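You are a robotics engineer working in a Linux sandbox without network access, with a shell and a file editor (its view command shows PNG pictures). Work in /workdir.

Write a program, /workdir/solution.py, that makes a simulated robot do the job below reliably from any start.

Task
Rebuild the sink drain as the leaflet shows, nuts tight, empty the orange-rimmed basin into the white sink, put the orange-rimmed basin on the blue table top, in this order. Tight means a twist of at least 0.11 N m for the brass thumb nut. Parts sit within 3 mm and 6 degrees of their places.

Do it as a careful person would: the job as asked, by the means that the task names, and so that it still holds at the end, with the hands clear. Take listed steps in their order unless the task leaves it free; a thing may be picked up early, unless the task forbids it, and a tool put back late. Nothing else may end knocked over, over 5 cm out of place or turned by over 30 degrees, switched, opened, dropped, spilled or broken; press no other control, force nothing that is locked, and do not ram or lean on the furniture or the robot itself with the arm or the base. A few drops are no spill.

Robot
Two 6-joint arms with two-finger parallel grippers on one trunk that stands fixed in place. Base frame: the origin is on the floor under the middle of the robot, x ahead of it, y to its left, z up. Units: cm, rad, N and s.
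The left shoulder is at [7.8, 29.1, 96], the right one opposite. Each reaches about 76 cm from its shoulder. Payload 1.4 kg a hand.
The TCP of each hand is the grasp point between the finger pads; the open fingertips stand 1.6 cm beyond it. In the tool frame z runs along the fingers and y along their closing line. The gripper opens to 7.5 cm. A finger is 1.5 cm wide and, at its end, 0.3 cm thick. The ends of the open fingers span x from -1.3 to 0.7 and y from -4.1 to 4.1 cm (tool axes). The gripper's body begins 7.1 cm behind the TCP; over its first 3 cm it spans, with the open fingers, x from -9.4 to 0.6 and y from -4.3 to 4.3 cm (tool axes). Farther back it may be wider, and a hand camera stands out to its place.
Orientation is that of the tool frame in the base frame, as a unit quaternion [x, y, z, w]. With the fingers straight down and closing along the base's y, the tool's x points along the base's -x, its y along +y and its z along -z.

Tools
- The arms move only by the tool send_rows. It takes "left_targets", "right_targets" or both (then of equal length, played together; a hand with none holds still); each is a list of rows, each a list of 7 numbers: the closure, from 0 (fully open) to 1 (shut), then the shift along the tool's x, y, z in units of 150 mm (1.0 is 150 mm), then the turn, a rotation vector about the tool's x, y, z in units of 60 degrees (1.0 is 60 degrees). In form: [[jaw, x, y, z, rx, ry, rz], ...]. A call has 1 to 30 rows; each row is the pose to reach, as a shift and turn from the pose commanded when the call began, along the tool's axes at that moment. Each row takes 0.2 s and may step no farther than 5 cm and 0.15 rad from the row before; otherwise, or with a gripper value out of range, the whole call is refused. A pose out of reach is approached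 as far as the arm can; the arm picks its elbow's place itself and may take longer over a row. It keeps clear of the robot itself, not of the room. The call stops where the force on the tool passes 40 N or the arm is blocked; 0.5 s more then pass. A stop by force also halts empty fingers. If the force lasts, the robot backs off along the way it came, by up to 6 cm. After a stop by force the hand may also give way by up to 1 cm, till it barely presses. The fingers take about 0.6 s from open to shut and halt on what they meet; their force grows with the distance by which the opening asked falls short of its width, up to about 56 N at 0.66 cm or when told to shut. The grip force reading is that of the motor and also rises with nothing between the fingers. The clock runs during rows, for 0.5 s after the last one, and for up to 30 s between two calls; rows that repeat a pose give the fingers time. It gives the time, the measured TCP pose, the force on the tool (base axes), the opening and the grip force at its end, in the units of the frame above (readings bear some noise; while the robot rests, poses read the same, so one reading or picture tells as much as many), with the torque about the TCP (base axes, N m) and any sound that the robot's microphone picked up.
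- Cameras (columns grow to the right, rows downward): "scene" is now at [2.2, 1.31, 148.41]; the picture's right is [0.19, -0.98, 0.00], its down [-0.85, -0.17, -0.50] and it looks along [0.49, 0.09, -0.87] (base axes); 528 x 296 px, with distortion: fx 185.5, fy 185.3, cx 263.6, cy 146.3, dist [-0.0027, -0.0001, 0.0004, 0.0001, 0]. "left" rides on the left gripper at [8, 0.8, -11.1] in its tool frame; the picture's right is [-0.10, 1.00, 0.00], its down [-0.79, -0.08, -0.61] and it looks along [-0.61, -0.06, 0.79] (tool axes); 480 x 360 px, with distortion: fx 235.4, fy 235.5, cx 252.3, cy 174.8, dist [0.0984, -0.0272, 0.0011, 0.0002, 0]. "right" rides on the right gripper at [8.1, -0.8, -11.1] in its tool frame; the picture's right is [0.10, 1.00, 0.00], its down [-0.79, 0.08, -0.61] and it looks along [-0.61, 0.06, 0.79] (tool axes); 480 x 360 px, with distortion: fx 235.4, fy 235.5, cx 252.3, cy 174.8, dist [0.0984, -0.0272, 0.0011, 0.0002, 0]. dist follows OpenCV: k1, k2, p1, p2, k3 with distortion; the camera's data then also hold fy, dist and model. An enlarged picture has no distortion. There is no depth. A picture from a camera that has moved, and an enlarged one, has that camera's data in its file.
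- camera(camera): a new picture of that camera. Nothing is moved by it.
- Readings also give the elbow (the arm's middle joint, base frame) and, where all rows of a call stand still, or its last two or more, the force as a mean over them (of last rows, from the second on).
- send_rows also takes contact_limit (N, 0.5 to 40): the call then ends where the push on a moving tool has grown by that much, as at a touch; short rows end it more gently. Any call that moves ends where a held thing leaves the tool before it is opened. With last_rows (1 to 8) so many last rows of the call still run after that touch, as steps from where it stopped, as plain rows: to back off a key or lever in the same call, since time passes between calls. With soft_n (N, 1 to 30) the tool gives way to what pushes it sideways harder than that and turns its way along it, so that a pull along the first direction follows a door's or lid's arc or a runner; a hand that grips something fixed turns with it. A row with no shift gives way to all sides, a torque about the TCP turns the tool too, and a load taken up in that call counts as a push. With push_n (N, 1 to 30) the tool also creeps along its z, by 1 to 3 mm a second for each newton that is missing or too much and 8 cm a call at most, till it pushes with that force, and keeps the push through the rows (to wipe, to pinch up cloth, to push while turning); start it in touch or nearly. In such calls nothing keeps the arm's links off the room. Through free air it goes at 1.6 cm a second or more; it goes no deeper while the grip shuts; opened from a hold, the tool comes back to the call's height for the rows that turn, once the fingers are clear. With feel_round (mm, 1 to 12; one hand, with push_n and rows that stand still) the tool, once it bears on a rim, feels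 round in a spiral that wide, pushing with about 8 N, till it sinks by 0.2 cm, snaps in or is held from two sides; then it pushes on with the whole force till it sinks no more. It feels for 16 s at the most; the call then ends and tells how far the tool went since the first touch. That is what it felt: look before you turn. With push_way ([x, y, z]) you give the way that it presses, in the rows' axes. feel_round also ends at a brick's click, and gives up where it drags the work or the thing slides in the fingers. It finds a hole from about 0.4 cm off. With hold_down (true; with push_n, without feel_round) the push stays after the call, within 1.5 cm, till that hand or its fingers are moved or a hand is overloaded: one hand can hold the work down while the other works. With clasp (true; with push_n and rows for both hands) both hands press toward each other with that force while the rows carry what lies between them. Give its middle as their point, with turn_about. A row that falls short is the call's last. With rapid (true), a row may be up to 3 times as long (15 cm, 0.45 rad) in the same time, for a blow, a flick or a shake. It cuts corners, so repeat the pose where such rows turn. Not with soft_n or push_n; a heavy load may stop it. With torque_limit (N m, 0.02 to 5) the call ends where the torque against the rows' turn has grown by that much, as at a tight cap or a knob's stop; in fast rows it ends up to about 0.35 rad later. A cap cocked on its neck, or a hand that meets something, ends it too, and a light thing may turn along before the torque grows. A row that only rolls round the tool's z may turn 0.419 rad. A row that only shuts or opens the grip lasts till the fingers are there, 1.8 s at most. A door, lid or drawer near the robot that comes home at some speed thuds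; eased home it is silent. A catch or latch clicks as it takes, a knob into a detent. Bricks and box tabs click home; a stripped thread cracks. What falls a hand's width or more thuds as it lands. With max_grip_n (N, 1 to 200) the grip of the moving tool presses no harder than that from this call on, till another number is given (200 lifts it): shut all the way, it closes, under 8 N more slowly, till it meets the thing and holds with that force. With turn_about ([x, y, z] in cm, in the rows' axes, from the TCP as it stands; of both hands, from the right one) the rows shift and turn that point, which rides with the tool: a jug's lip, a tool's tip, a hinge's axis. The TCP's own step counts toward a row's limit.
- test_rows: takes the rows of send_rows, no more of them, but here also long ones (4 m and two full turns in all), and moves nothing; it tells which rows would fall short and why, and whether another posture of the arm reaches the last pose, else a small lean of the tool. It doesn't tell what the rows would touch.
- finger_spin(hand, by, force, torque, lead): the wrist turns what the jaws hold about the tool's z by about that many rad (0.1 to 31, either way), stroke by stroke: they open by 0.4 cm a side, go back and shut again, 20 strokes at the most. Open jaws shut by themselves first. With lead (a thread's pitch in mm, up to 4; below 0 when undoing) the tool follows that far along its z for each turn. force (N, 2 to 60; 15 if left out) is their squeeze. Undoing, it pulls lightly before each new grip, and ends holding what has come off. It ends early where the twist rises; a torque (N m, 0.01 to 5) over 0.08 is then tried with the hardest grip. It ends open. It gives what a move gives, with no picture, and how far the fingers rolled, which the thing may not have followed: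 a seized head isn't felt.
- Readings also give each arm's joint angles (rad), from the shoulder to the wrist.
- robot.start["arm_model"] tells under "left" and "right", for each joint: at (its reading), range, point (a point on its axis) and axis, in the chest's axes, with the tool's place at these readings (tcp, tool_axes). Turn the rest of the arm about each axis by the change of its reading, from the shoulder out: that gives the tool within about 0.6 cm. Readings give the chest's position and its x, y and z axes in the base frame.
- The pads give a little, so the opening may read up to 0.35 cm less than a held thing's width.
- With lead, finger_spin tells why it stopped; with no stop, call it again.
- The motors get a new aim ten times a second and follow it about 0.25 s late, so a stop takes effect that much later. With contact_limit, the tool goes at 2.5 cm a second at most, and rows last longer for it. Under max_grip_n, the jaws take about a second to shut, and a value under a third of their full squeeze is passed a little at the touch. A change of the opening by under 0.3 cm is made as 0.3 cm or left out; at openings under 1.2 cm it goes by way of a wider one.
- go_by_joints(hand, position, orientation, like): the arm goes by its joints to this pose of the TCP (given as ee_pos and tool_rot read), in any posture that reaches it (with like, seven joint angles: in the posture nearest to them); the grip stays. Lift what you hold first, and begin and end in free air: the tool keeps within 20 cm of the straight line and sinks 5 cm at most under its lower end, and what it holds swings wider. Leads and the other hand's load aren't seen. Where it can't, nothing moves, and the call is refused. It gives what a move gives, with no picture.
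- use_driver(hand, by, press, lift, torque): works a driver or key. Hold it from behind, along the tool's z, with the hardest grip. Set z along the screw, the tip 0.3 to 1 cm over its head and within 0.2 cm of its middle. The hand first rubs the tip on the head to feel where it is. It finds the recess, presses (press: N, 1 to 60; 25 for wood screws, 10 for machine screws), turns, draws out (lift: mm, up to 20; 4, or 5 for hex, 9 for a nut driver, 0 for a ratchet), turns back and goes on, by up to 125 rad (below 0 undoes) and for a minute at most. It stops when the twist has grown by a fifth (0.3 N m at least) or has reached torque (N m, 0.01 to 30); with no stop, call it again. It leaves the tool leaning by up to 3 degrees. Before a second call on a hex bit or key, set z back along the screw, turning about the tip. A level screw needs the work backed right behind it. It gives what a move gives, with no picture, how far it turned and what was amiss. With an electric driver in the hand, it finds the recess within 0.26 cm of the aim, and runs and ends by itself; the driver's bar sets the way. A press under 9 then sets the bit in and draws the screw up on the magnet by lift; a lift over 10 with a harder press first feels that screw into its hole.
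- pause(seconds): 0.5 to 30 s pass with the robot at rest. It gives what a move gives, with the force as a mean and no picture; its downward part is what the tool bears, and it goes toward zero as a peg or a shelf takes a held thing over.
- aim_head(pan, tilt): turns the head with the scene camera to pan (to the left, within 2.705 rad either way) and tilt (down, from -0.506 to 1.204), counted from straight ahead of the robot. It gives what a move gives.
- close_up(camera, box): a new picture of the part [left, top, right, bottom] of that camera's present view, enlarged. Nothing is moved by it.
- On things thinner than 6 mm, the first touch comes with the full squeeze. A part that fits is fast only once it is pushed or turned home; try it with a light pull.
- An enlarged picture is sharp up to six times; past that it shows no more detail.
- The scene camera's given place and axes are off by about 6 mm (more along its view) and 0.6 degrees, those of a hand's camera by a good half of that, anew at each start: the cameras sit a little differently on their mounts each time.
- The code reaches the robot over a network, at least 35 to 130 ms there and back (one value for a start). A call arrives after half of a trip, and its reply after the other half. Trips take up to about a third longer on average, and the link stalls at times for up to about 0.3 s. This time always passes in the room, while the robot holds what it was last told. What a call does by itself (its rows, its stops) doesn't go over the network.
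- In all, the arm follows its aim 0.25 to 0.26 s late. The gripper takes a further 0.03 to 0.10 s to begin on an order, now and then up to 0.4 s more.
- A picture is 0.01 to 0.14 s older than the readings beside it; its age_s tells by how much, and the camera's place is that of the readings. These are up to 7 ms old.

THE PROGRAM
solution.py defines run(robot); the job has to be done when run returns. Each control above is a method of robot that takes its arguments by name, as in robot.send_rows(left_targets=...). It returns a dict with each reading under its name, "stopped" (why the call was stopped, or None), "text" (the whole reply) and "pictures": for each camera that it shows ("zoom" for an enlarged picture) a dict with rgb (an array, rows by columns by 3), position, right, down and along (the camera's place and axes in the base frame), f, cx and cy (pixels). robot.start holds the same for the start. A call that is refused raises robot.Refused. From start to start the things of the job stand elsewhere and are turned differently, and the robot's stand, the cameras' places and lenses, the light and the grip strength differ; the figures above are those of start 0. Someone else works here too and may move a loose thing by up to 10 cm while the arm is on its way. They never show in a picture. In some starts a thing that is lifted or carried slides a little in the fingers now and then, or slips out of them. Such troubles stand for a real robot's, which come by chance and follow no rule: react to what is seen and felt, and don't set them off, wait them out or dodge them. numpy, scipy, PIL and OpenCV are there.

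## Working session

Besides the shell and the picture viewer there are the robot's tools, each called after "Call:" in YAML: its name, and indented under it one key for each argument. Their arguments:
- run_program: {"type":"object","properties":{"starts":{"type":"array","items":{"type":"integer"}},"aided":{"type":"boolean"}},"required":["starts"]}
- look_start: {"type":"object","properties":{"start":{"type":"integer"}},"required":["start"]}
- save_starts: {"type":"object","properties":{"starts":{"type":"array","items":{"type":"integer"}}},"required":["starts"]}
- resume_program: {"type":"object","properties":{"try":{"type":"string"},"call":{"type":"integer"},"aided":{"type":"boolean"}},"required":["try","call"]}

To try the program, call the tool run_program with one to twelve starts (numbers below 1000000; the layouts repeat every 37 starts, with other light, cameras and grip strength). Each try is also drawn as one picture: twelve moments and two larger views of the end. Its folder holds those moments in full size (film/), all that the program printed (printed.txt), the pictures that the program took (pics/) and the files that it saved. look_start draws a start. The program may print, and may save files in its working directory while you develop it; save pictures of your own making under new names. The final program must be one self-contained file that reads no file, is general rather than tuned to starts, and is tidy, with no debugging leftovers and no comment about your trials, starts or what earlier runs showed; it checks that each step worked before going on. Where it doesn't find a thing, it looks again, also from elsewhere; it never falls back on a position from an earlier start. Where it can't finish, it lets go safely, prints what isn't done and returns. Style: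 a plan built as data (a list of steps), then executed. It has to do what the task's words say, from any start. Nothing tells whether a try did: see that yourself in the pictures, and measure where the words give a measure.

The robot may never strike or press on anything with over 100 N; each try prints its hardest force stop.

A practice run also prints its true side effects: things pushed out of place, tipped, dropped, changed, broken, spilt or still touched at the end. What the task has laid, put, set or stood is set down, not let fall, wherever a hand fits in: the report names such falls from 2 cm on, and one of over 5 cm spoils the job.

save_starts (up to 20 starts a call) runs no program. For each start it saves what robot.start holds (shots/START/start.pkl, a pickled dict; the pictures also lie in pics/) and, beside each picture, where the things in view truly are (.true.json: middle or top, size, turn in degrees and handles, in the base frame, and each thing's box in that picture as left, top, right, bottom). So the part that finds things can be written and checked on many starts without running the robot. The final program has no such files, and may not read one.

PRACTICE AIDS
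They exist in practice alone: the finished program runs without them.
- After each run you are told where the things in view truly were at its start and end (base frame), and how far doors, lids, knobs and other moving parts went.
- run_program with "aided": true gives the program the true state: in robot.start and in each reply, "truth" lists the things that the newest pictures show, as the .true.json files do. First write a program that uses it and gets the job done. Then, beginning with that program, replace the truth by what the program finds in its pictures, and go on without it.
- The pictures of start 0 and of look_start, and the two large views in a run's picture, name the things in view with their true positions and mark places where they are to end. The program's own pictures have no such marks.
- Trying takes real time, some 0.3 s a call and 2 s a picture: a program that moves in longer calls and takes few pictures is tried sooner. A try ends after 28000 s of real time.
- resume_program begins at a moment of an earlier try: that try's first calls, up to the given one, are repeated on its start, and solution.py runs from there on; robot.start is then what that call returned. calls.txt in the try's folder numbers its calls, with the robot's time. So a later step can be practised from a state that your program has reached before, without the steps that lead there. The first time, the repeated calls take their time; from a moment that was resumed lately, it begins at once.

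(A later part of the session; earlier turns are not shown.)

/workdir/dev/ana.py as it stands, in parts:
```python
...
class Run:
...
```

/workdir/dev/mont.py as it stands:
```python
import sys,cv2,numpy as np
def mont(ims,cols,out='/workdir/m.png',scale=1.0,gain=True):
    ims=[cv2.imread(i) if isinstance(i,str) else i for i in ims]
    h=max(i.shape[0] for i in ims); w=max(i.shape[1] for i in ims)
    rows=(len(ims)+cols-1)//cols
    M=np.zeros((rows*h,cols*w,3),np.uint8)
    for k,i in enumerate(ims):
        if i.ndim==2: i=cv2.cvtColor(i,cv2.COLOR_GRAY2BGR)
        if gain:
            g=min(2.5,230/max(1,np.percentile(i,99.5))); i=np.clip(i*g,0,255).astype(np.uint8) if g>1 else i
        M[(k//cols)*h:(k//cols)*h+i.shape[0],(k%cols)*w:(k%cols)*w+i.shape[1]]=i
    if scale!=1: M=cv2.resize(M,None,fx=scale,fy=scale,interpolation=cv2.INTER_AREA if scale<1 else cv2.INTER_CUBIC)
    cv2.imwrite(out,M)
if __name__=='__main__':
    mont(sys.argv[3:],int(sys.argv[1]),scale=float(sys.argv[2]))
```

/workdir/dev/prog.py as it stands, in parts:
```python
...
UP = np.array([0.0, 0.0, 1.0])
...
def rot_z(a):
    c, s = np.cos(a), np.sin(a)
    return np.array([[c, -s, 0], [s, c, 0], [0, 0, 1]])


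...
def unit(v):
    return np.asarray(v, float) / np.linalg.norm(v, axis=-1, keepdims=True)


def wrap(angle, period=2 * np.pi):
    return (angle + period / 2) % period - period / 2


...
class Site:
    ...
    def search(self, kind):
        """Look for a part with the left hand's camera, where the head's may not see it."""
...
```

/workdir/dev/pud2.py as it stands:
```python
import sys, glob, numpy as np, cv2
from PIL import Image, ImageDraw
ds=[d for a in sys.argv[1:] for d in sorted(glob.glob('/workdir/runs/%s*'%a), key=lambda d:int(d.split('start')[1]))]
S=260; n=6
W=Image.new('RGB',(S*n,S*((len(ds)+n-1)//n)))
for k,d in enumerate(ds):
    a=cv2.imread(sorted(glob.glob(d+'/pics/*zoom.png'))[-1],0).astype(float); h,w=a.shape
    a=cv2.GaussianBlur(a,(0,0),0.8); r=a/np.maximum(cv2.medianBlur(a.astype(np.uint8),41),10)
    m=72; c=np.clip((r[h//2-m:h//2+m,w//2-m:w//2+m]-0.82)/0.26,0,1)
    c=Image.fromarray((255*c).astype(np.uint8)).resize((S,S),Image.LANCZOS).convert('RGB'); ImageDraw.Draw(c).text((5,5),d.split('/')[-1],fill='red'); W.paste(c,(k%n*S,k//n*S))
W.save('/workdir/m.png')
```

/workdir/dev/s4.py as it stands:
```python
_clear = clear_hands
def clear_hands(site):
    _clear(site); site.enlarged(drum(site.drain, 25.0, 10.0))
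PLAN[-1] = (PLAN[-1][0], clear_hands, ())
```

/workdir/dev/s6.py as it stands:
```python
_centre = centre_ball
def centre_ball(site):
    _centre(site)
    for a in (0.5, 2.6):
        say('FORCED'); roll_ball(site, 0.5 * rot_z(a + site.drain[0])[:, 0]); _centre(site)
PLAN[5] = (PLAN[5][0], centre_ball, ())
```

Call:
run_program:
  starts: [41,42,46,53,54,55,56,39]
  aided: true

```text
start 41: the program ran to its end; ended at 140 s after 78 calls; force stops 0; side effects: spilled 12 ml or g; something was spilt; picture: runs/049_start41/film.png
truly, at the start (base frame, cm): teal trap cup middle [56.4, 34.2, 76.0], turned 26.0 degrees; orange float ball middle [45.9, 13.3, 75.1], turned -75.0 degrees; black seal ring middle [46.3, 44.2, 74.4], turned -17.0 degrees; blue dip funnel middle [44.8, 26.6, 75.7], turned -74.0 degrees; yellow hair sieve middle [32.5, 15.2, 74.7], turned 176.0 degrees; cream drain grate middle [60.1, 22.5, 75.1], turned -142.0 degrees; brass thumb nut middle [47.2, 35.9, 74.7], turned -164.0 degrees; brass thumb nut middle [39.3, 17.9, 74.7], turned -144.0 degrees; orange-rimmed basin middle [55.4, -51.2, 79.8], turned 28.0 degrees; blue table top top [62.9, -10.0, 74.0], turned -90.0 degrees; grey ball rest middle [35.9, 23.0, 74.2], turned -90.0 degrees
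truly, at the end (base frame, cm): teal trap cup middle [56.4, 34.2, 76.0], turned 26.0 degrees; orange float ball middle [45.9, 13.3, 75.1], turned -75.0 degrees; black seal ring middle [46.3, 44.2, 74.4], turned -17.0 degrees; blue dip funnel middle [44.8, 26.6, 75.7], turned -74.0 degrees; yellow hair sieve middle [32.5, 15.2, 74.7], turned 176.0 degrees; cream drain grate middle [60.1, 22.5, 75.1], turned -142.0 degrees; brass thumb nut middle [47.2, 35.9, 74.7], turned -164.0 degrees; brass thumb nut middle [39.3, 17.9, 74.7], turned -144.0 degrees; orange-rimmed basin middle [55.3, -51.9, 79.8], turned 26.0 degrees; blue table top top [62.9, -10.0, 74.0], turned -90.0 degrees; grey ball rest middle [35.9, 23.0, 74.2], turned -90.0 degrees
[78 140s p25] DONE

start 42: the program ran to its end; ended at 129 s after 81 calls; force stops 0; side effects: spilled 9 ml or g; something was spilt; picture: runs/049_start42/film.png
truly, at the start (base frame, cm): teal trap cup middle [34.7, 16.7, 76.0], turned -156.0 degrees; orange float ball middle [27.0, 5.7, 75.5], turned 153.0 degrees; black seal ring middle [31.8, 34.3, 74.4], turned -16.0 degrees; blue dip funnel middle [60.0, 8.3, 75.7], turned 28.0 degrees; yellow hair sieve middle [43.3, 15.4, 74.7], turned 40.0 degrees; cream drain grate middle [53.9, 32.7, 75.1], turned 134.0 degrees; brass thumb nut middle [62.5, 19.3, 74.7], turned 69.0 degrees; brass thumb nut middle [44.9, 44.2, 74.7], turned -47.0 degrees; orange-rimmed basin middle [45.0, -53.5, 79.8], turned -60.0 degrees; blue table top top [57.9, -10.0, 74.0], turned -90.0 degrees; grey ball rest middle [30.9, 23.0, 74.2], turned -90.0 degrees
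truly, at the end (base frame, cm): teal trap cup middle [34.7, 16.7, 76.0], turned -156.0 degrees; orange float ball middle [27.0, 5.7, 75.5], turned 153.0 degrees; black seal ring middle [31.8, 34.3, 74.4], turned -16.0 degrees; blue dip funnel middle [60.0, 8.3, 75.7], turned 28.0 degrees; yellow hair sieve middle [43.3, 15.4, 74.7], turned 40.0 degrees; cream drain grate middle [53.9, 32.7, 75.1], turned 134.0 degrees; brass thumb nut middle [62.5, 19.3, 74.7], turned 69.0 degrees; brass thumb nut middle [44.9, 44.2, 74.7], turned -47.0 degrees; orange-rimmed basin middle [44.4, -53.9, 79.8], turned -62.0 degrees; blue table top top [57.9, -10.0, 74.0], turned -90.0 degrees; grey ball rest middle [30.9, 23.0, 74.2], turned -90.0 degrees
[81 128s p26] DONE

start 46: the program ran to its end; ended at 133 s after 77 calls; force stops 0; side effects: spilled 10 ml or g; something was spilt; picture: runs/049_start46/film.png
truly, at the start (base frame, cm): teal trap cup middle [20.7, 32.9, 76.0], turned -152.0 degrees; orange float ball middle [20.3, 12.1, 75.1], turned 147.0 degrees; black seal ring middle [27.4, 11.5, 74.4], turned -89.0 degrees; blue dip funnel middle [45.1, 24.1, 75.7], turned 81.0 degrees; yellow hair sieve middle [40.5, 10.3, 74.7], turned 49.0 degrees; cream drain grate middle [36.8, 36.1, 75.1], turned -108.0 degrees; brass thumb nut middle [25.2, 19.5, 74.7], turned 179.0 degrees; brass thumb nut middle [27.7, 27.3, 74.7], turned 4.0 degrees; orange-rimmed basin middle [43.7, -50.5, 79.8], turned 29.0 degrees; blue table top top [47.9, -10.0, 74.0], turned -90.0 degrees; grey ball rest middle [20.9, 23.0, 74.2], turned -90.0 degrees
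truly, at the end (base frame, cm): teal trap cup middle [20.7, 32.9, 76.0], turned -152.0 degrees; orange float ball middle [20.3, 12.1, 75.1], turned 147.0 degrees; black seal ring middle [27.4, 11.5, 74.4], turned -89.0 degrees; blue dip funnel middle [45.1, 24.1, 75.7], turned 81.0 degrees; yellow hair sieve middle [40.5, 10.3, 74.7], turned 49.0 degrees; cream drain grate middle [36.8, 36.1, 75.1], turned -108.0 degrees; brass thumb nut middle [25.2, 19.5, 74.7], turned 179.0 degrees; brass thumb nut middle [27.7, 27.3, 74.7], turned 4.0 degrees; orange-rimmed basin middle [43.3, -51.2, 79.8], turned 25.0 degrees; blue table top top [47.9, -10.0, 74.0], turned -90.0 degrees; grey ball rest middle [20.9, 23.0, 74.2], turned -90.0 degrees
[77 132s p25] DONE

start 53: the program ran to its end; ended at 141 s after 82 calls; force stops 0; side effects: spilled 11 ml or g; something was spilt; picture: runs/049_start53/film.png
truly, at the start (base frame, cm): teal trap cup middle [45.8, 27.8, 76.0], turned 49.0 degrees; orange float ball middle [65.7, 15.1, 75.1], turned 166.0 degrees; black seal ring middle [43.2, 17.7, 74.4], turned -112.0 degrees; blue dip funnel middle [51.7, 12.4, 75.7], turned -91.0 degrees; yellow hair sieve middle [43.5, 38.7, 74.7], turned 4.0 degrees; cream drain grate middle [56.6, 23.1, 75.1], turned 5.0 degrees; brass thumb nut middle [31.8, 8.4, 74.7], turned 138.0 degrees; brass thumb nut middle [58.3, 32.9, 74.7], turned -6.0 degrees; orange-rimmed basin middle [52.6, -47.2, 79.8], turned -164.0 degrees; blue table top top [62.9, -10.0, 74.0], turned -90.0 degrees; grey ball rest middle [35.9, 23.0, 74.2], turned -90.0 degrees
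truly, at the end (base frame, cm): teal trap cup middle [45.8, 27.8, 76.0], turned 49.0 degrees; orange float ball middle [65.7, 15.1, 75.1], turned 166.0 degrees; black seal ring middle [43.2, 17.7, 74.4], turned -112.0 degrees; blue dip funnel middle [51.7, 12.4, 75.7], turned -91.0 degrees; yellow hair sieve middle [43.5, 38.7, 74.7], turned 4.0 degrees; cream drain grate middle [56.6, 23.1, 75.1], turned 5.0 degrees; brass thumb nut middle [31.8, 8.4, 74.7], turned 138.0 degrees; brass thumb nut middle [58.3, 32.9, 74.7], turned -6.0 degrees; orange-rimmed basin middle [52.4, -48.3, 79.8], turned -169.0 degrees; blue table top top [62.9, -10.0, 74.0], turned -90.0 degrees; grey ball rest middle [35.9, 23.0, 74.2], turned -90.0 degrees
[82 140s p27] DONE

start 54: the program ran to its end; ended at 132 s after 78 calls; force stops 0; side effects: spilled 9 ml or g; something was spilt; picture: runs/049_start54/film.png
truly, at the start (base frame, cm): teal trap cup middle [39.5, 50.1, 76.0], turned 70.0 degrees; orange float ball middle [26.2, 3.9, 75.5], turned -119.0 degrees; black seal ring middle [30.2, 19.0, 74.4], turned 134.0 degrees; blue dip funnel middle [45.5, 19.9, 75.7], turned -81.0 degrees; yellow hair sieve middle [58.5, 16.5, 74.7], turned 14.0 degrees; cream drain grate middle [54.1, 40.6, 75.1], turned 153.0 degrees; brass thumb nut middle [50.8, 26.8, 74.7], turned -169.0 degrees; brass thumb nut middle [37.0, 13.5, 74.7], turned -174.0 degrees; orange-rimmed basin middle [48.8, -46.6, 79.8], turned -20.0 degrees; blue table top top [57.9, -5.0, 74.0], turned -90.0 degrees; grey ball rest middle [30.9, 28.0, 74.2], turned -90.0 degrees
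truly, at the end (base frame, cm): teal trap cup middle [39.5, 50.1, 76.0], turned 70.0 degrees; orange float ball middle [26.2, 3.9, 75.5], turned -119.0 degrees; black seal ring middle [30.2, 19.0, 74.4], turned 134.0 degrees; blue dip funnel middle [45.5, 19.9, 75.7], turned -81.0 degrees; yellow hair sieve middle [58.5, 16.5, 74.7], turned 14.0 degrees; cream drain grate middle [54.1, 40.6, 75.1], turned 153.0 degrees; brass thumb nut middle [50.8, 26.8, 74.7], turned -169.0 degrees; brass thumb nut middle [37.0, 13.5, 74.7], turned -174.0 degrees; orange-rimmed basin middle [48.5, -47.1, 79.8], turned -25.0 degrees; blue table top top [57.9, -5.0, 74.0], turned -90.0 degrees; grey ball rest middle [30.9, 28.0, 74.2], turned -90.0 degrees
[78 132s p25] DONE

start 55: the program ran to its end; ended at 134 s after 79 calls; force stops 0; side effects: spilled 7 ml or g; picture: runs/049_start55/film.png
truly, at the start (base frame, cm): teal trap cup middle [33.6, 33.3, 76.0], turned 158.0 degrees; orange float ball middle [25.0, 48.6, 75.1], turned 151.0 degrees; black seal ring middle [48.1, 29.6, 74.4], turned 41.0 degrees; blue dip funnel middle [37.4, 49.8, 75.7], turned 16.0 degrees; yellow hair sieve middle [33.8, 41.2, 74.7], turned 97.0 degrees; cream drain grate middle [52.4, 44.2, 75.1], turned 15.0 degrees; brass thumb nut middle [20.9, 37.7, 74.7], turned 103.0 degrees; brass thumb nut middle [40.7, 36.3, 74.7], turned -129.0 degrees; orange-rimmed basin middle [39.5, -34.0, 79.8], turned -17.0 degrees; blue table top top [52.9, 5.0, 74.0], turned -90.0 degrees; grey ball rest middle [25.9, 38.0, 74.2], turned -90.0 degrees
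truly, at the end (base frame, cm): teal trap cup middle [33.6, 33.3, 76.0], turned 158.0 degrees; orange float ball middle [25.0, 48.6, 75.1], turned 151.0 degrees; black seal ring middle [48.1, 29.6, 74.4], turned 41.0 degrees; blue dip funnel middle [37.4, 49.8, 75.7], turned 16.0 degrees; yellow hair sieve middle [33.8, 41.2, 74.7], turned 97.0 degrees; cream drain grate middle [52.4, 44.2, 75.1], turned 15.0 degrees; brass thumb nut middle [20.9, 37.7, 74.7], turned 103.0 degrees; brass thumb nut middle [40.7, 36.3, 74.7], turned -129.0 degrees; orange-rimmed basin middle [39.5, -34.4, 79.8], turned -19.0 degrees; blue table top top [52.9, 5.0, 74.0], turned -90.0 degrees; grey ball rest middle [25.9, 38.0, 74.2], turned -90.0 degrees
[79 134s p25] DONE

start 56: the program ran to its end; ended at 137 s after 77 calls; force stops 0; side effects: spilled 8 ml or g; picture: runs/049_start56/film.png
truly, at the start (base frame, cm): teal trap cup middle [24.3, 34.7, 76.0], turned 168.0 degrees; orange float ball middle [34.1, 28.9, 75.1], turned 121.0 degrees; black seal ring middle [23.6, 14.4, 74.4], turned -109.0 degrees; blue dip funnel middle [33.7, 11.1, 75.7], turned -25.0 degrees; yellow hair sieve middle [47.5, 17.4, 74.7], turned -174.0 degrees; cream drain grate middle [48.3, 38.4, 75.1], turned -144.0 degrees; brass thumb nut middle [29.7, 40.8, 74.7], turned -169.0 degrees; brass thumb nut middle [21.3, 8.4, 74.7], turned -79.0 degrees; orange-rimmed basin middle [44.2, -48.0, 79.8], turned -124.0 degrees; blue table top top [52.9, -10.0, 74.0], turned -90.0 degrees; grey ball rest middle [25.9, 23.0, 74.2], turned -90.0 degrees
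truly, at the end (base frame, cm): teal trap cup middle [24.3, 34.7, 76.0], turned 168.0 degrees; orange float ball middle [34.1, 28.9, 75.1], turned 121.0 degrees; black seal ring middle [23.6, 14.4, 74.4], turned -109.0 degrees; blue dip funnel middle [33.7, 11.1, 75.7], turned -25.0 degrees; yellow hair sieve middle [47.5, 17.4, 74.7], turned -174.0 degrees; cream drain grate middle [48.3, 38.4, 75.1], turned -144.0 degrees; brass thumb nut middle [29.7, 40.8, 74.7], turned -169.0 degrees; brass thumb nut middle [21.3, 8.4, 74.7], turned -79.0 degrees; orange-rimmed basin middle [44.5, -48.2, 79.8], turned -126.0 degrees; blue table top top [52.9, -10.0, 74.0], turned -90.0 degrees; grey ball rest middle [25.9, 23.0, 74.2], turned -90.0 degrees
[77 136s p25] DONE

start 39: the program ran to its end; ended at 140 s after 82 calls; force stops 0; side effects: spilled 9 ml or g; something was spilt; picture: runs/049_start39/film.png
truly, at the start (base frame, cm): teal trap cup middle [28.4, 18.5, 76.0], turned 51.0 degrees; orange float ball middle [53.4, 11.5, 75.5], turned -47.0 degrees; black seal ring middle [36.3, 16.5, 74.4], turned 88.0 degrees; blue dip funnel middle [62.3, 20.3, 75.7], turned 109.0 degrees; yellow hair sieve middle [44.2, 22.7, 74.7], turned -106.0 degrees; cream drain grate middle [55.5, 43.1, 75.1], turned 123.0 degrees; brass thumb nut middle [33.5, 41.5, 74.7], turned 119.0 degrees; brass thumb nut middle [42.6, 39.2, 74.7], turned 68.0 degrees; orange-rimmed basin middle [50.1, -48.1, 79.8], turned -15.0 degrees; blue table top top [62.9, -5.0, 74.0], turned -90.0 degrees; grey ball rest middle [35.9, 28.0, 74.2], turned -90.0 degrees
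truly, at the end (base frame, cm): teal trap cup middle [28.4, 18.5, 76.0], turned 51.0 degrees; orange float ball middle [53.4, 11.5, 75.5], turned -47.0 degrees; black seal ring middle [36.3, 16.5, 74.4], turned 88.0 degrees; blue dip funnel middle [62.3, 20.3, 75.7], turned 109.0 degrees; yellow hair sieve middle [44.2, 22.7, 74.7], turned -106.0 degrees; cream drain grate middle [55.5, 43.1, 75.1], turned 123.0 degrees; brass thumb nut middle [33.5, 41.5, 74.7], turned 119.0 degrees; brass thumb nut middle [42.6, 39.2, 74.7], turned 68.0 degrees; orange-rimmed basin middle [50.2, -48.5, 79.8], turned -16.0 degrees; blue table top top [62.9, -5.0, 74.0], turned -90.0 degrees; grey ball rest middle [35.9, 28.0, 74.2], turned -90.0 degrees
[82 140s p26] DONE
```

```bash
cd /workdir/dev && python3 pud2.py 049 038 && grep -v "fit#" ../runs/049_start41/lines.txt | tail -45
```

```text
[37 76s p14] < grip_basin = (-2.62 -0.92 4.00) (6.8s) basin[ 55.1 -51.8  80.7] y25.0 t6
[38 77s p14] carry True n2 miss [ 0.01 -0.08  0.12] 0.013 lag 2.9 F [0. 0. 2.] gap 1.87 w 4.2 held [ 54.16 -52.87  74.17] ax[ 0.5 -0.4] basin[ 55.1 -51.8  80.6] y25.0 t5
[39 78s p14] carry True n2 miss [-0.11 -0.1  -0.02] 0.010 lag 5.3 F [-1.  0. -6.] gap 1.87 w 4.2 held [ 54.31 -52.84  74.33] ax[ 0.5 -0.3] basin[ 55.1 -51.8  80.5] y25.0 t5
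[40 79s p14] carry True n2 miss [-0.69  0.19 -0.51] 0.025 lag 7.2 F [-1.  0. -6.] gap 1.87 w 4.2 held [ 55.14 -53.21  75.23] ax[-1.2  0.7] basin[ 55.7 -52.   81.4] y25.0 t6
[41 80s p14] carry True n5 miss [-0.57  0.12 -0.05] 0.018 lag 7.7 F [ 1. -0. -8.] gap 1.87 w 4.2 held [ 54.97 -53.08  77.16] ax[-0.7  0.5] basin[ 55.6 -51.9  83.3] y26.0 t6
[42 80s p15] sight_basin_held sup 0.53 seen 0.21 swing [-0.5  5.1  0.2] tilt 5.6 basin[ 55.6 -51.9  83.3] y26.0 t6
[43 82s p15] carry True n3 miss [ 0.02 -0.06  0.48] 0.008 lag 7.5 F [-1.  0. -7.] gap 1.87 w 3.6 held [ 54.22 -52.84  78.87] ax[ 0.3 -0.3] basin[ 54.8 -51.8  83.9] y25.0 t0
[44 82s p16] sight_basin_held sup 0.71 seen 0.20 swing [1.1 7.1 0.1] tilt 2.2 basin[ 54.8 -51.8  83.9] y25.0 t0
[45 84s p16] carry True n8 miss [ 0.09 -0.14  0.34] 0.021 lag 6.9 F [ 4. -1. -8.] gap 1.87 w 3.5 held [ 52.02 -40.48  79.06] ax[0.2 1.5] basin[ 52.5 -39.2  83.8] y27.0 t1
[46 84s p17] sight_basin_held sup 0.64 seen 0.20 swing [1.  7.  0.1] tilt 1.5 basin[ 52.5 -39.3  83.9] y27.0 t1
[47 87s p17] carry True n8 miss [0.27 0.09 0.34] 0.021 lag 6.0 F [ 1.  0. -5.] gap 1.87 w 3.5 held [ 49.64 -28.2   78.9 ] ax[0.4 1.4] basin[ 50.2 -27.   83.8] y29.0 t1
[48 87s p18] sight_basin_held sup 0.64 seen 0.20 swing [0.8 6.9 0.1] tilt 1.3 basin[ 50.2 -27.   83.8] y29.0 t1
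[49 89s p18] carry True n8 miss [0.17 0.06 0.19] 0.017 lag 4.8 F [ 2.  0. -7.] gap 1.87 w 3.5 held [ 47.56 -15.6   78.91] ax[0.3 0.7] basin[ 48.1 -14.5  83.8] y30.0 t1
[50 89s p19] sight_basin_held sup 0.62 seen 0.20 swing [1.  7.  0.1] tilt 1.0 basin[ 48.1 -14.6  83.8] y30.0 t1
[51 91s p19] carry True n8 miss [0.06 0.13 0.26] 0.018 lag 4.4 F [-1. -5. -6.] gap 1.87 w 3.5 held [45.45 -3.15 78.64] ax[0.6 0.4] basin[46.  -2.1 83.5] y32.0 t1
[52 91s p20] sight_basin_held sup 0.64 seen 0.20 swing [0.8 6.9 0.1] tilt 0.6 basin[46.  -2.1 83.5] y32.0 t1
[53 93s p20] carry True n5 miss [ 0.19 -0.04  0.53] 0.018 lag 5.0 F [ 1.  1. -6.] gap 1.87 w 3.5 held [41.29  2.11 78.12] ax[ 12.7 -15.1] basin[42.8  1.6 82.5] y32.0 t21
[54 93s p21] sight_basin_held sup 0.51 seen 0.20 swing [2.4 8.4 0. ] tilt 18.1 basin[42.8  1.6 82.5] y32.0 t21
[55 95s p21] carry True n5 miss [-0.05 -0.1   0.21] 0.012 lag 5.0 F [ 2.  3. -6.] gap 1.87 w 3.5 held [38.83  5.71 82.61] ax[ 23.1 -29.1] basin[41.1  4.  85.7] y33.0 t43
[56 95s p22] sight_basin_held sup 0.64 seen 0.20 swing [1.2 7.1 0.1] tilt 42.1 basin[41.1  4.  85.7] y33.0 t43
[58 105s p22] carry True n41 miss [-0.    0.22 -0.26] 0.009 lag 1.3 F [-4.  2. -2.] gap 1.85 w 3.5 held [43.89 -1.15 86.41] ax[ 34.5 -45.7] basin[47.7 -4.3 85.8] y36.0 t90
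[60 108s p23] sight_basin_held sup 0.48 seen 0.20 swing [0.3 6.2 0.1] tilt 90.2 basin[47.7 -4.3 85.8] y36.0 t90
[60 108s p23] CHECK 12 call 60
[60 108s p23] ===== put the basin on the table top
[60 108s p23] > set_basin_down 
[61 110s p23] carry True n4 miss [-0.33 -0.16 -0.03] 0.007 lag 1.4 F [ 1.  0. -2.] gap 1.85 w 0.0 held [41.09  3.33 86.87] ax[ 33.5 -43.5] basin[44.8  0.  87.6] y35.0 t74
[62 111s p23] carry True n4 miss [-0.28 -0.21 -0.06] 0.012 lag 1.7 F [-0. -0. -4.] gap 1.85 w 0.0 held [39.74  5.21 85.64] ax[ 29.4 -38.4] basin[43.2  2.1 87.9] y34.0 t57
[63 113s p23] carry True n4 miss [-0.06  0.02 -0.13] 0.007 lag 2.0 F [ 2.  2. -1.] gap 1.85 w 0.0 held [38.96  5.62 83.02] ax[ 22.5 -29.5] basin[41.6  3.5 86.6] y32.0 t40
[64 115s p23] carry True n5 miss [-0.25  0.02 -0.19] 0.003 lag 1.7 F [-2. -3. -2.] gap 1.85 w 0.0 held [41.83  2.06 78.92] ax[ 12.  -15.7] basin[43.6  1.2 83.7] y31.0 t20
[65 116s p23] carry True n5 miss [-0.31  0.08 -0.19] 0.008 lag 1.5 F [ 0. -1. -1.] gap 1.85 w 0.0 held [45.85 -3.19 79.2 ] ax[-0.2 -0.4] basin[46.5 -2.4 84.4] y30.0 t0
[66 118s p23] carry True n8 miss [-0.17 -0.02  0.03] 0.010 lag 1.9 F [ 1.  1. -2.] gap 1.85 w 0.0 held [ 47.87 -15.67  79.11] ax[0.  0.5] basin[ 48.5 -14.6  84.4] y29.0 t0
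[67 121s p23] carry True n8 miss [-0.19  0.05 -0.01] 0.008 lag 2.3 F [ 0.  1. -2.] gap 1.85 w 0.0 held [ 50.05 -28.16  79.22] ax[0.2 0.4] basin[ 50.7 -27.   84.5] y28.0 t0
[68 123s p23] carry True n8 miss [-0.17  0.05 -0.2 ] 0.007 lag 2.6 F [-3.  2. -2.] gap 1.85 w 0.0 held [ 52.27 -40.62  79.58] ax[-0.2  0.3] basin[ 52.9 -39.4  84.9] y26.0 t1
[69 125s p23] carry True n8 miss [-0.18  0.07 -0.1 ] 0.005 lag 2.7 F [-2.  2. -2.] gap 1.85 w 0.0 held [ 54.48 -53.04  79.57] ax[-0.1  0.2] basin[ 55.2 -51.8  84.7] y25.0 t1
[70 127s p23] carry True n8 miss [-0.39  0.26 -0.34] 0.007 lag 2.4 F [-1.  1. -2.] gap 1.85 w 0.0 held [ 54.71 -53.2   75.13] ax[-0.2  0.2] basin[ 55.4 -51.9  80.3] y26.0 t1
[71 128s p23] carry True n2 miss [-0.36  0.23 -0.24] 0.009 lag 1.5 F [ 1.  0. -1.] gap 1.85 w 0.0 held [ 54.67 -53.23  74.75] ax[-0.2  0.4] basin[ 55.4 -52.   80. ] y25.0 t1
[72 129s p23] carry True n2 miss [-0.33  0.21 -0.16] 0.011 lag 0.7 F [-2.  1. -1.] gap 1.85 w 0.0 held [ 54.62 -53.25  74.67] ax[-0.1  0.6] basin[ 55.4 -52.   79.9] y25.0 t1
[73 130s p23] carry True n2 miss [-0.21  0.28 -0.13] 0.015 lag 0.3 F [ 0. -1.  1.] gap 1.85 w 0.0 held [ 54.5  -53.32  74.65] ax[-0.1  0.8] basin[ 55.3 -51.9  79.9] y26.0 t1
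[74 132s p23] set_gap r 5.00 -> 4.94 0N basin[ 55.3 -51.9  79.8] y26.0 t0
[75 134s p23] < set_basin_down = None  basin[ 55.3 -51.9  79.8] y26.0 t0
[77 140s p24] < basin_in  p24 = [ 54.12 -52.34  75.45]  basin[ 55.3 -51.9  79.8] y26.0 t0
[77 140s p24] < find_basin  = [ 54.12 -52.34  74.  ]  basin[ 55.3 -51.9  79.8] y26.0 t0
[77 140s p24] CHECK 13 call 77
[77 140s p24] ===== take the hands away
[78 140s p25] DONE
```

View /workdir/m.png

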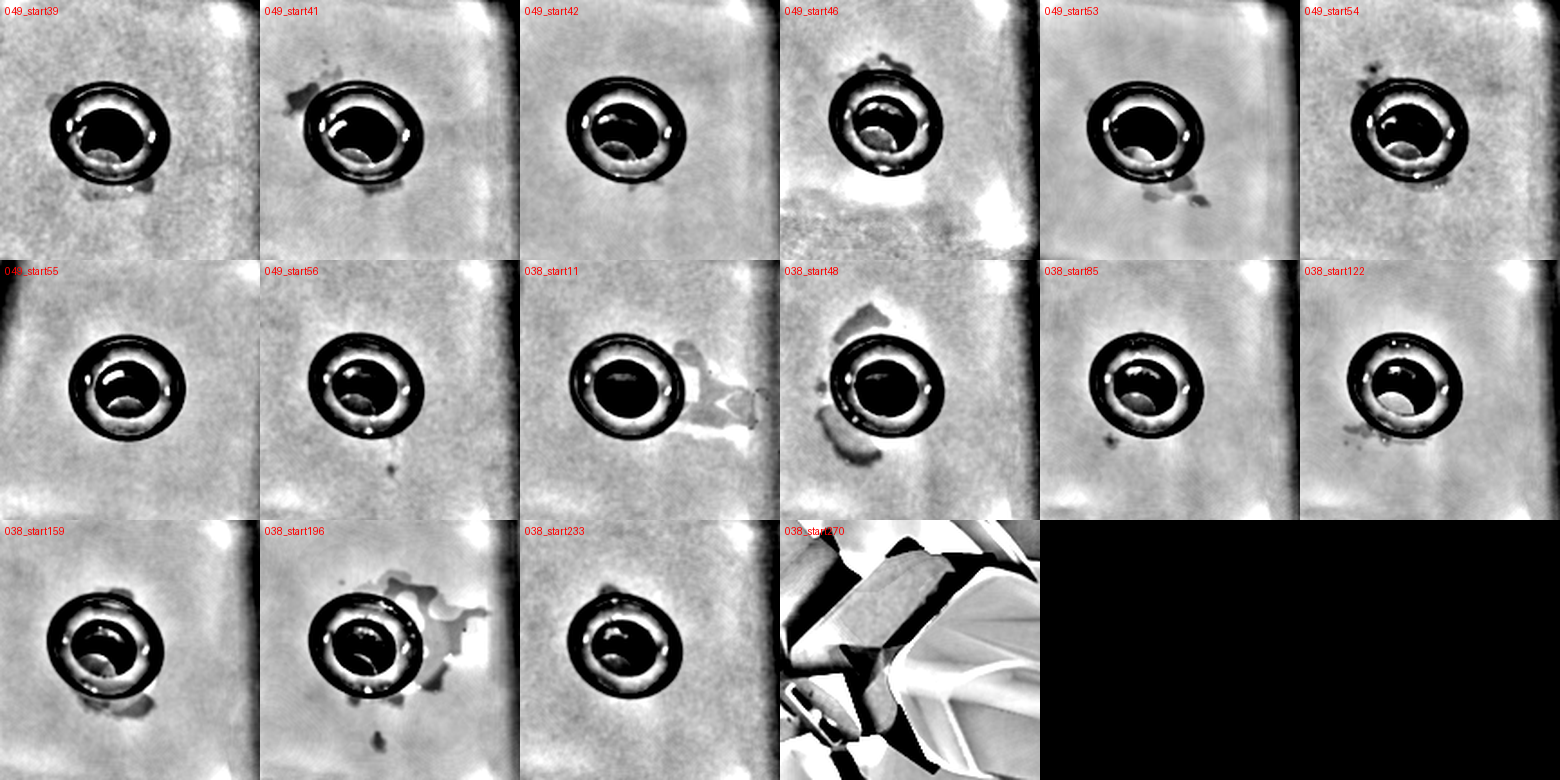

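```bash
cd /workdir/dev && cat > g19.py <<'EOF'
# true aim of the pours
from ana import *
import re, sys
for d in sorted(d for a in sys.argv[1:] for d in glob.glob('/workdir/runs/%s_*'%a)):
    L=open(d+'/lines.txt').read().split('\n')
    k=[i for i,l in enumerate(L) if ' carry ' in l and re.search(r' n([2-9]\d) ',l)]
    if not k: continue
    R=Run(str(int(d.split('/')[-1][:3]))+'.'+d.split('start')[-1]); k=k[-1]
    pour=[l for l in L[:k] if 'grip_basin =' in l][-1]; grip,direc,ahead=map(float,re.search(r'= \((\S+) (\S+) (\S+)\)',pour).groups())
    top=[t for c in R.calls for t in c[2].get('truth',[]) if 'table' in t['name']][0]
    tp=top.get('top',top.get('centre')); dr=np.array([tp[0]-11,tp[1],67.])
    out=[]
    before=[l for l in L[:k] if ' carry ' in l][-1]
    for l in (before,L[k]):
        m=re.search(r'w (\S+) held \[(.*?)\] ax\[(.*?)\] basin\[(.*?)\] y(\S+) t(\d+)',l)
        if not m: continue
        ax=np.radians(np.array(m[3].split(),float)); c=np.array(m[4].split(),float); t=np.radians(float(m[6]))
        u=np.r_[unit(ax),0]; axis=u*np.sin(t)+UP*np.cos(t); x=u*np.cos(t)-UP*np.sin(t)
        lip=c+axis*5.7+x*14; e=rot_z(-direc)@(lip-dr)
        out.append('t%2d dir%+.0f along %+.1f lat %+.1f h %.1f'%(np.degrees(t),np.degrees(wrap(np.arctan2(u[1],u[0])-direc)),*e))
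    print(d[-12:],'w',m[1],'dir %.0f grip %.0f'%(np.degrees(direc),np.degrees(grip)),' | '.join(out))
EOF
python3 g19.py 049 048 047; grep -n "truth" ana.py | head -3; python3 - <<'EOF'
import pickle
c=pickle.load(open('/workdir/runs/049_start41/log.pkl','rb'))['calls']
print(c[57][2]['text'][:1500]); print(c[57][2]['truth'])
EOF
```

```text
/047_start11 w 3.7 dir -75 grip -150 t39 dir+0 along -3.3 lat +0.3 h 15.7 | t88 dir+0 along -0.7 lat +0.6 h 5.6
/047_start14 w 3.3 dir -45 grip -135 t41 dir+2 along -3.9 lat +0.2 h 13.5 | t89 dir-0 along -1.1 lat +0.6 h 4.4
/047_start17 w 3.5 dir -60 grip -150 t38 dir+1 along -3.2 lat -0.3 h 14.9 | t87 dir+1 along -0.5 lat +0.0 h 5.0
/047_start18 w 3.8 dir -53 grip -150 t39 dir+1 along -2.9 lat -0.1 h 14.5 | t88 dir+0 along -0.5 lat +0.2 h 4.5
/047_start19 w 3.6 dir -68 grip -150 t38 dir+0 along -3.0 lat +0.2 h 15.9 | t87 dir-0 along -0.2 lat +0.5 h 5.0
s/047_start3 w 3.4 dir -53 grip -150 t39 dir+1 along -3.1 lat +0.1 h 14.2 | t88 dir+0 along -0.6 lat +0.2 h 4.9
/048_start41 w 9.9 dir -53 grip -150 t51 dir-8 along -3.1 lat +2.2 h 17.4 | t105 dir-5 along -7.8 lat +1.2 h 5.3
/048_start42 w 0.0 dir -60 grip -150 t46 dir-2 along +4.7 lat -7.5 h 5.5 | t90 dir-1 along -4.1 lat -7.0 h 1.2
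/048_start46 w 3.5 dir -75 grip -150 t39 dir+1 along -2.5 lat +0.1 h 14.9 | t87 dir+0 along -0.3 lat +0.3 h 5.2
/048_start52 w 3.8 dir -75 grip -142 t38 dir+0 along -2.4 lat +0.2 h 15.6 | t89 dir-0 along -0.6 lat +0.3 h 5.4
/048_start53 w 4.0 dir -45 grip -150 t41 dir+0 along -2.7 lat +0.5 h 14.2 | t89 dir-0 along -0.6 lat +0.4 h 4.4
/049_start39 w 3.5 dir -53 grip -150 t39 dir+2 along -3.2 lat +0.1 h 14.0 | t90 dir-0 along -1.5 lat +0.3 h 4.7
/049_start41 w 3.5 dir -53 grip -150 t43 dir+1 along -3.6 lat +0.2 h 13.3 | t90 dir-0 along -1.4 lat +0.1 h 4.8
/049_start42 w 3.4 dir -60 grip -150 t38 dir+1 along -2.9 lat +0.1 h 14.6 | t87 dir-0 along -0.5 lat -0.2 h 4.8
/049_start46 w 3.8 dir -75 grip -150 t38 dir+1 along -2.7 lat +0.1 h 16.0 | t87 dir-0 along -0.1 lat +0.4 h 5.5
/049_start53 w 3.8 dir -45 grip -150 t41 dir+0 along -3.2 lat -0.1 h 14.0 | t89 dir+0 along -1.1 lat +0.3 h 4.6
/049_start54 w 3.7 dir -60 grip -150 t38 dir+1 along -2.8 lat +0.0 h 14.9 | t87 dir-0 along -0.4 lat -0.0 h 4.9
/049_start55 w 3.6 dir -60 grip -150 t39 dir+1 along -3.0 lat +0.2 h 14.5 | t88 dir+0 along -0.4 lat +0.7 h 4.8
/049_start56 w 3.4 dir -68 grip -150 t37 dir+1 along -2.9 lat +0.5 h 15.9 | t87 dir+0 along -0.4 lat +0.1 h 5.0
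clock: 104.8
left_ee_pos: [15.82, 51.88, 98.05]
left_tool_rot: [-0.542, 0.84, -0.001, -0.003]
left_force: [-0.5, 0.8, -0.5]
left_wrist_torque: [0.02, -0.02, -0.03]
left_finger_gap: 7.49
left_grasp_force: 0.0
left_joint angles: [-1.147, 0.049, 0.0, 1.775, 1.323, 1.573, 0.0]
left_elbow: [7.41, 32.97, 122.41]
right_ee_pos: [43.18, -9.97, 96.76]
right_tool_rot: [-0.288, 0.72, 0.595, 0.21]
right_force: [-3.7, 2.1, -2.3]
right_wrist_torque: [-0.17, 0.08, -0.04]
right_finger_gap: 1.85
right_grasp_force: 57.2
right_joint angles: [0.108, 0.536, 0.0, 1.627, 0.67, 0.215, -0.405]
right_elbow: [21.41, -28.3, 118.69]
right joints allow a turn about the tool's z of: [2.618, -1.571]
chest position: [-0.01, 0.03, 95.99]
chest axes: [[1.0, 0.0, 0.0], [0.0, 1.0, 0.0], [0.0, 0.0, 1.0]]
head pan, tilt: [0.148, 0.998]
[{'name': 'teal trap cup', 'centre': [56.4, 34.2, 76.0], 'size': [4.4, 4.4, 4.0], 'yaw': 26.0, 'tilt': 0, 'foot_top_z': [74.0, 78.0]}, {'name': 'orange float ball', 'centre': [45.9, 13.3, 75.1], 'size': [2.2, 2.2, 2.2], 'yaw': -75.0, 'tilt': 0, 'foot_top_z': [74.0, 76.2]}, {'name': 'black seal ring', 'centre': [46.3, 44.2, 74.4], 'size': [5.6, 5.6, 0.8], 'yaw': -17.0, 'tilt': 0, 'foot_top_z': [74.0, 74.8]}, {'name': 'blue dip funnel', 'centre': [44.8, 26.6, 75.7], 'size': [5.6, 5.6, 3.4], 'yaw': -74.0, 'tilt': 0, 'foot_top_z': [74.0, 77.4]}, {'name': 'yellow hair sieve', 'centre': [32.5, 15.2, 74.7], 'size': [5.6, 5.6, 1.5], 'yaw': 176.0, 'tilt': 0, 'foot_top_z': [74.0, 75.5]}, {'name': 'cream drain grate', 'centre': [60.1, 22.5, 75.1], 'size': [9.4, 9.4, 2.2], 'yaw': -142.0, 'tilt': 0, 'foot_top_z': [74.0, 76.2]}, {'name': 'brass thumb nut', 'centre': [47.2, 35.9, 74.7], 'size': [1.7, 1.7, 1.4], 'yaw': -164.0, 'tilt': 0, 'foot_top_z': [74.0, 75.4]}, {'name': 'brass thumb nut',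 'centre': [39.3, 17.9, 74.7], 'size': [1.7, 1.7, 1.4], 'yaw': -144.0, 'tilt': 0, 'foot_top_z': [74.0, 75.4]}, {'name': 'orange-rimmed basin', 'centre': [47.7, -4.3, 85.8], 'size': [32.0, 30.7, 11.6], 'yaw': 36.0, 'tilt': 90, 'foot_top_z': [68.5, 103.2], 'handles': [[38.4, -17.7, 87.8], [63.2, 0.6, 83.8]]}, {'name': 'blue table top', 'top': [62.9, -10.0, 74.0], 'size': [128.0, 70.0], 'yaw': -90.0}, {'name': 'grey ball rest', 'centre': [35.9, 23.0, 74.2], 'size': [2.8, 2.8, 0.5], 'yaw': -90.0, 'tilt': 0, 'foot_top_z': [74.0, 74.5]}]
```

```bash
cd /workdir/dev && printf 'STEPS=[0,1,11,12,13]\nPOUR_RATE=0.1; BEHIND=3.0\n' > st_x.py && ./build.sh dbg.py wrap.py s4.py st_x.py; cat s2.py s3.py s5.py s6.py s7.py | head -80
```

```text
OPT = {241.7: dict(d=2.5, rate=.14, side=-8), 233.4: dict(d=6.5, rate=.14), 232.0: dict(d=2.5, rate=.07), 245.3: dict(d=2.5, rate=.045, fast=1.15), 217.3: dict(d=2.5, step=.1),
       201.1: dict(d=2.5, rate=.10, high=8), 199.8: dict(d=2.5, rate=.10, wait=4), 188.2: dict(d=2.5, rate=.10, stop=1)}
def truelip(site):
    t = truth(None); b = t['basin']; d = np.array(t['top']['top'][:2] if 'top' in t['top'] else t['top']['centre'][:2]) - (11, 0)
    ax = (site.hands['right'].pose() @ site.hands['right'].held).axis; u = unit(ax[:2]); th = np.radians(b['tilt'])
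    return (np.array(b['centre'][:2]) + u * (14 * np.cos(th) + 5.7 * np.sin(th)) - d).round(1), float(round(b['centre'][2] - 14 * np.sin(th) + 5.7 * np.cos(th), 1)), b['tilt']
_tilted = tilted
def run(robot):
    global BEHIND, POURS
    f = robot.start['pictures']['scene']['f']; o = OPT[min(OPT, key=lambda k: abs(k - f))]
    POURS = [p for p in POURS if abs(np.degrees(p[1]) + 90) < 1]
    try:
        site = Site(robot); CUR[0] = 'basin'
        find_drain(site); calibrate(site, 'right')
        hand = site.hands['right']
        pour = grip_basin(site); checkpoint('gripped', site); BEHIND = o['d']
        T = lambda t: tilted(site, pour, t).shifted(np.array([-o.get('side', 0), 0, o.get('high', 0)]) * min(1, t / BRINK))
        carry(site, [site.basin] * 5, np.linspace(0.2, 1.0, 5))
        carry_to(site, site.basin.shifted(UP * 2.5), 3.0); weigh(site, hand)
        carry_to(site, site.basin.shifted(UP * 5), 3.0); weigh(site, hand); sight_basin_held(site, hand)
        carry_to(site, T(0.0)); sight_basin_held(site, hand)
        carry(site, [T(t) for t in np.linspace(0, BRINK, 13)[1:]]); sight_basin_held(site, hand); L = [truelip(site)]
        if 'step' in o:
            for t in np.r_[np.arange(0.8, 1.45, o['step']), 1.5, FULL_TILT]: carry(site, [T(t - .05), T(t)]); hand.look()
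        else:
            ts = np.r_[np.arange(0.8, o.get('fast', 1.33), o['rate'] * .2), np.arange(o.get('fast', 1.33), FULL_TILT, .04), FULL_TILT]
            carry(site, [T(t) for t in ts])
        L.append(truelip(site)); site.link.call('pause', seconds=3.0); w = site.water; site.water = 0.0
        say(o, np.degrees(pour[:2]), pour[2], w, *L, loud=True)
        if 'stop' in o: return
        carry(site, [T(t) for t in np.linspace(FULL_TILT, 0, 22)[1:]])
        put_basin_down(site)
        site.enlarged(drum(site.drain, 25.0, 10.0))
        for _ in range(o.get('wait', 0)): site.link.call('pause', seconds=30.0)
        site.enlarged(drum(site.drain, 25.0, 10.0))
    except Exception:
        say(traceback.format_exc()[-900:], loud=True)
    finally: dump()
import dataclasses
VAR = [(.85, (1.95, 2.35)), (.85, (3.0,)), (.45, (1.95, 2.35)), (.45, (3.0,)), (.85, (1.95, 3.0)), (.45, (1.95, 3.0))]
def run(robot):
    try:
        site = Site(robot); CUR[0] = 'ball'
        find_drain(site); calibrate(site, 'left'); hand = site.hands['left']; site.survey()
        site.hands['right'].room = lambda pose: -1.0
        k = [k for k, (o, f) in enumerate(site.loose) if o == 'ball'][0]; out = []
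        for n in range(12):
            ends, gaps = VAR[n % 6]; PARTS['ball'] = dataclasses.replace(PARTS['ball'], ends=ends, touch=1.1 - ends)
            try: take(site, 'ball', k, None)
            except Trouble: let_go(site, hand, 80); site.survey(); k = [k for k, (o, f) in enumerate(site.loose) if o == 'ball'][0]; continue
            foot = site.drain + [-9, 5, 0]; heading = hand.bearing(foot); hand.held = ball_holds(hand.held)[7]
            site.travel(hand, holding(hand.held, foot + 4 * UP, heading))
            for z, g in ((3.4, .5), (2.8, .5), (2.8, .5), (2.8, 0)): hand.creep(holding(hand.held, foot + z * UP, heading), hand.held.p, (g, g, g))
            hand.look(); a = np.array(truth(None)['ball']['centre']); hand.load = None
            for gap in gaps: hand.set_gap(gap)
            b = np.array(truth(None)['ball']['centre']); site.link.call('pause', seconds=2.0); c = np.array(truth(None)['ball']['centre'])
            R = rot_z(heading); say('drop', n % 6, ((b - a) @ R).round(1), ((c - a) @ R)[:2].round(1)); out.append('%d:%s' % (n % 6, ((c - a) @ R)[:2].round(1)))
            site.loose.append(('ball', foot + np.r_[(c - a)[:2], 0])); k = len(site.loose) - 1
        say(*out, loud=True)
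    except Exception:
        say(traceback.format_exc()[-900:], loud=True)
    finally: dump()
def run(robot):
    try:
        site = Site(robot); find_drain(site); calibrate(site, 'left'); hand = site.hands['left']; site.park(hand)
        P = site.drain + [20, -6, 33]; out = []
        site.link.call('aim_head', pan=-0.15, tilt=0.6); site.overview = None
        v = site.enlarged(P + np.array([[x, y, z] for x in (-12, 25) for y in (-8, 8) for z in (-10, 12)])); out.append(meta(v))
        for cam, hd in (([38, 32, 100], None), ([30, 5, 104], None)):
            cam = np.array(cam, float); d = P - cam; hd = np.arctan2(d[1], d[0])
            for above in (0, -.2, -.4, -.55):
                pose = site.view_pose(hand, P, hd, np.arctan2(-d[2], norm(d[:2])), norm(d), above)
                if hand.room(pose) > 0.05: break
            say(above, hand.room(pose), loud=True)
            if hand.room(pose) > 0.05: hand.follow(hand.way_to(pose), 15.); hand.move(pose, rest=2); out.append(meta(hand.look()))
        pickle.dump((site.drain, out), open('tap.pkl', 'wb'))
    except Exception:
        say(traceback.format_exc()[-900:], loud=True)
    finally: dump()
_centre = centre_ball
```

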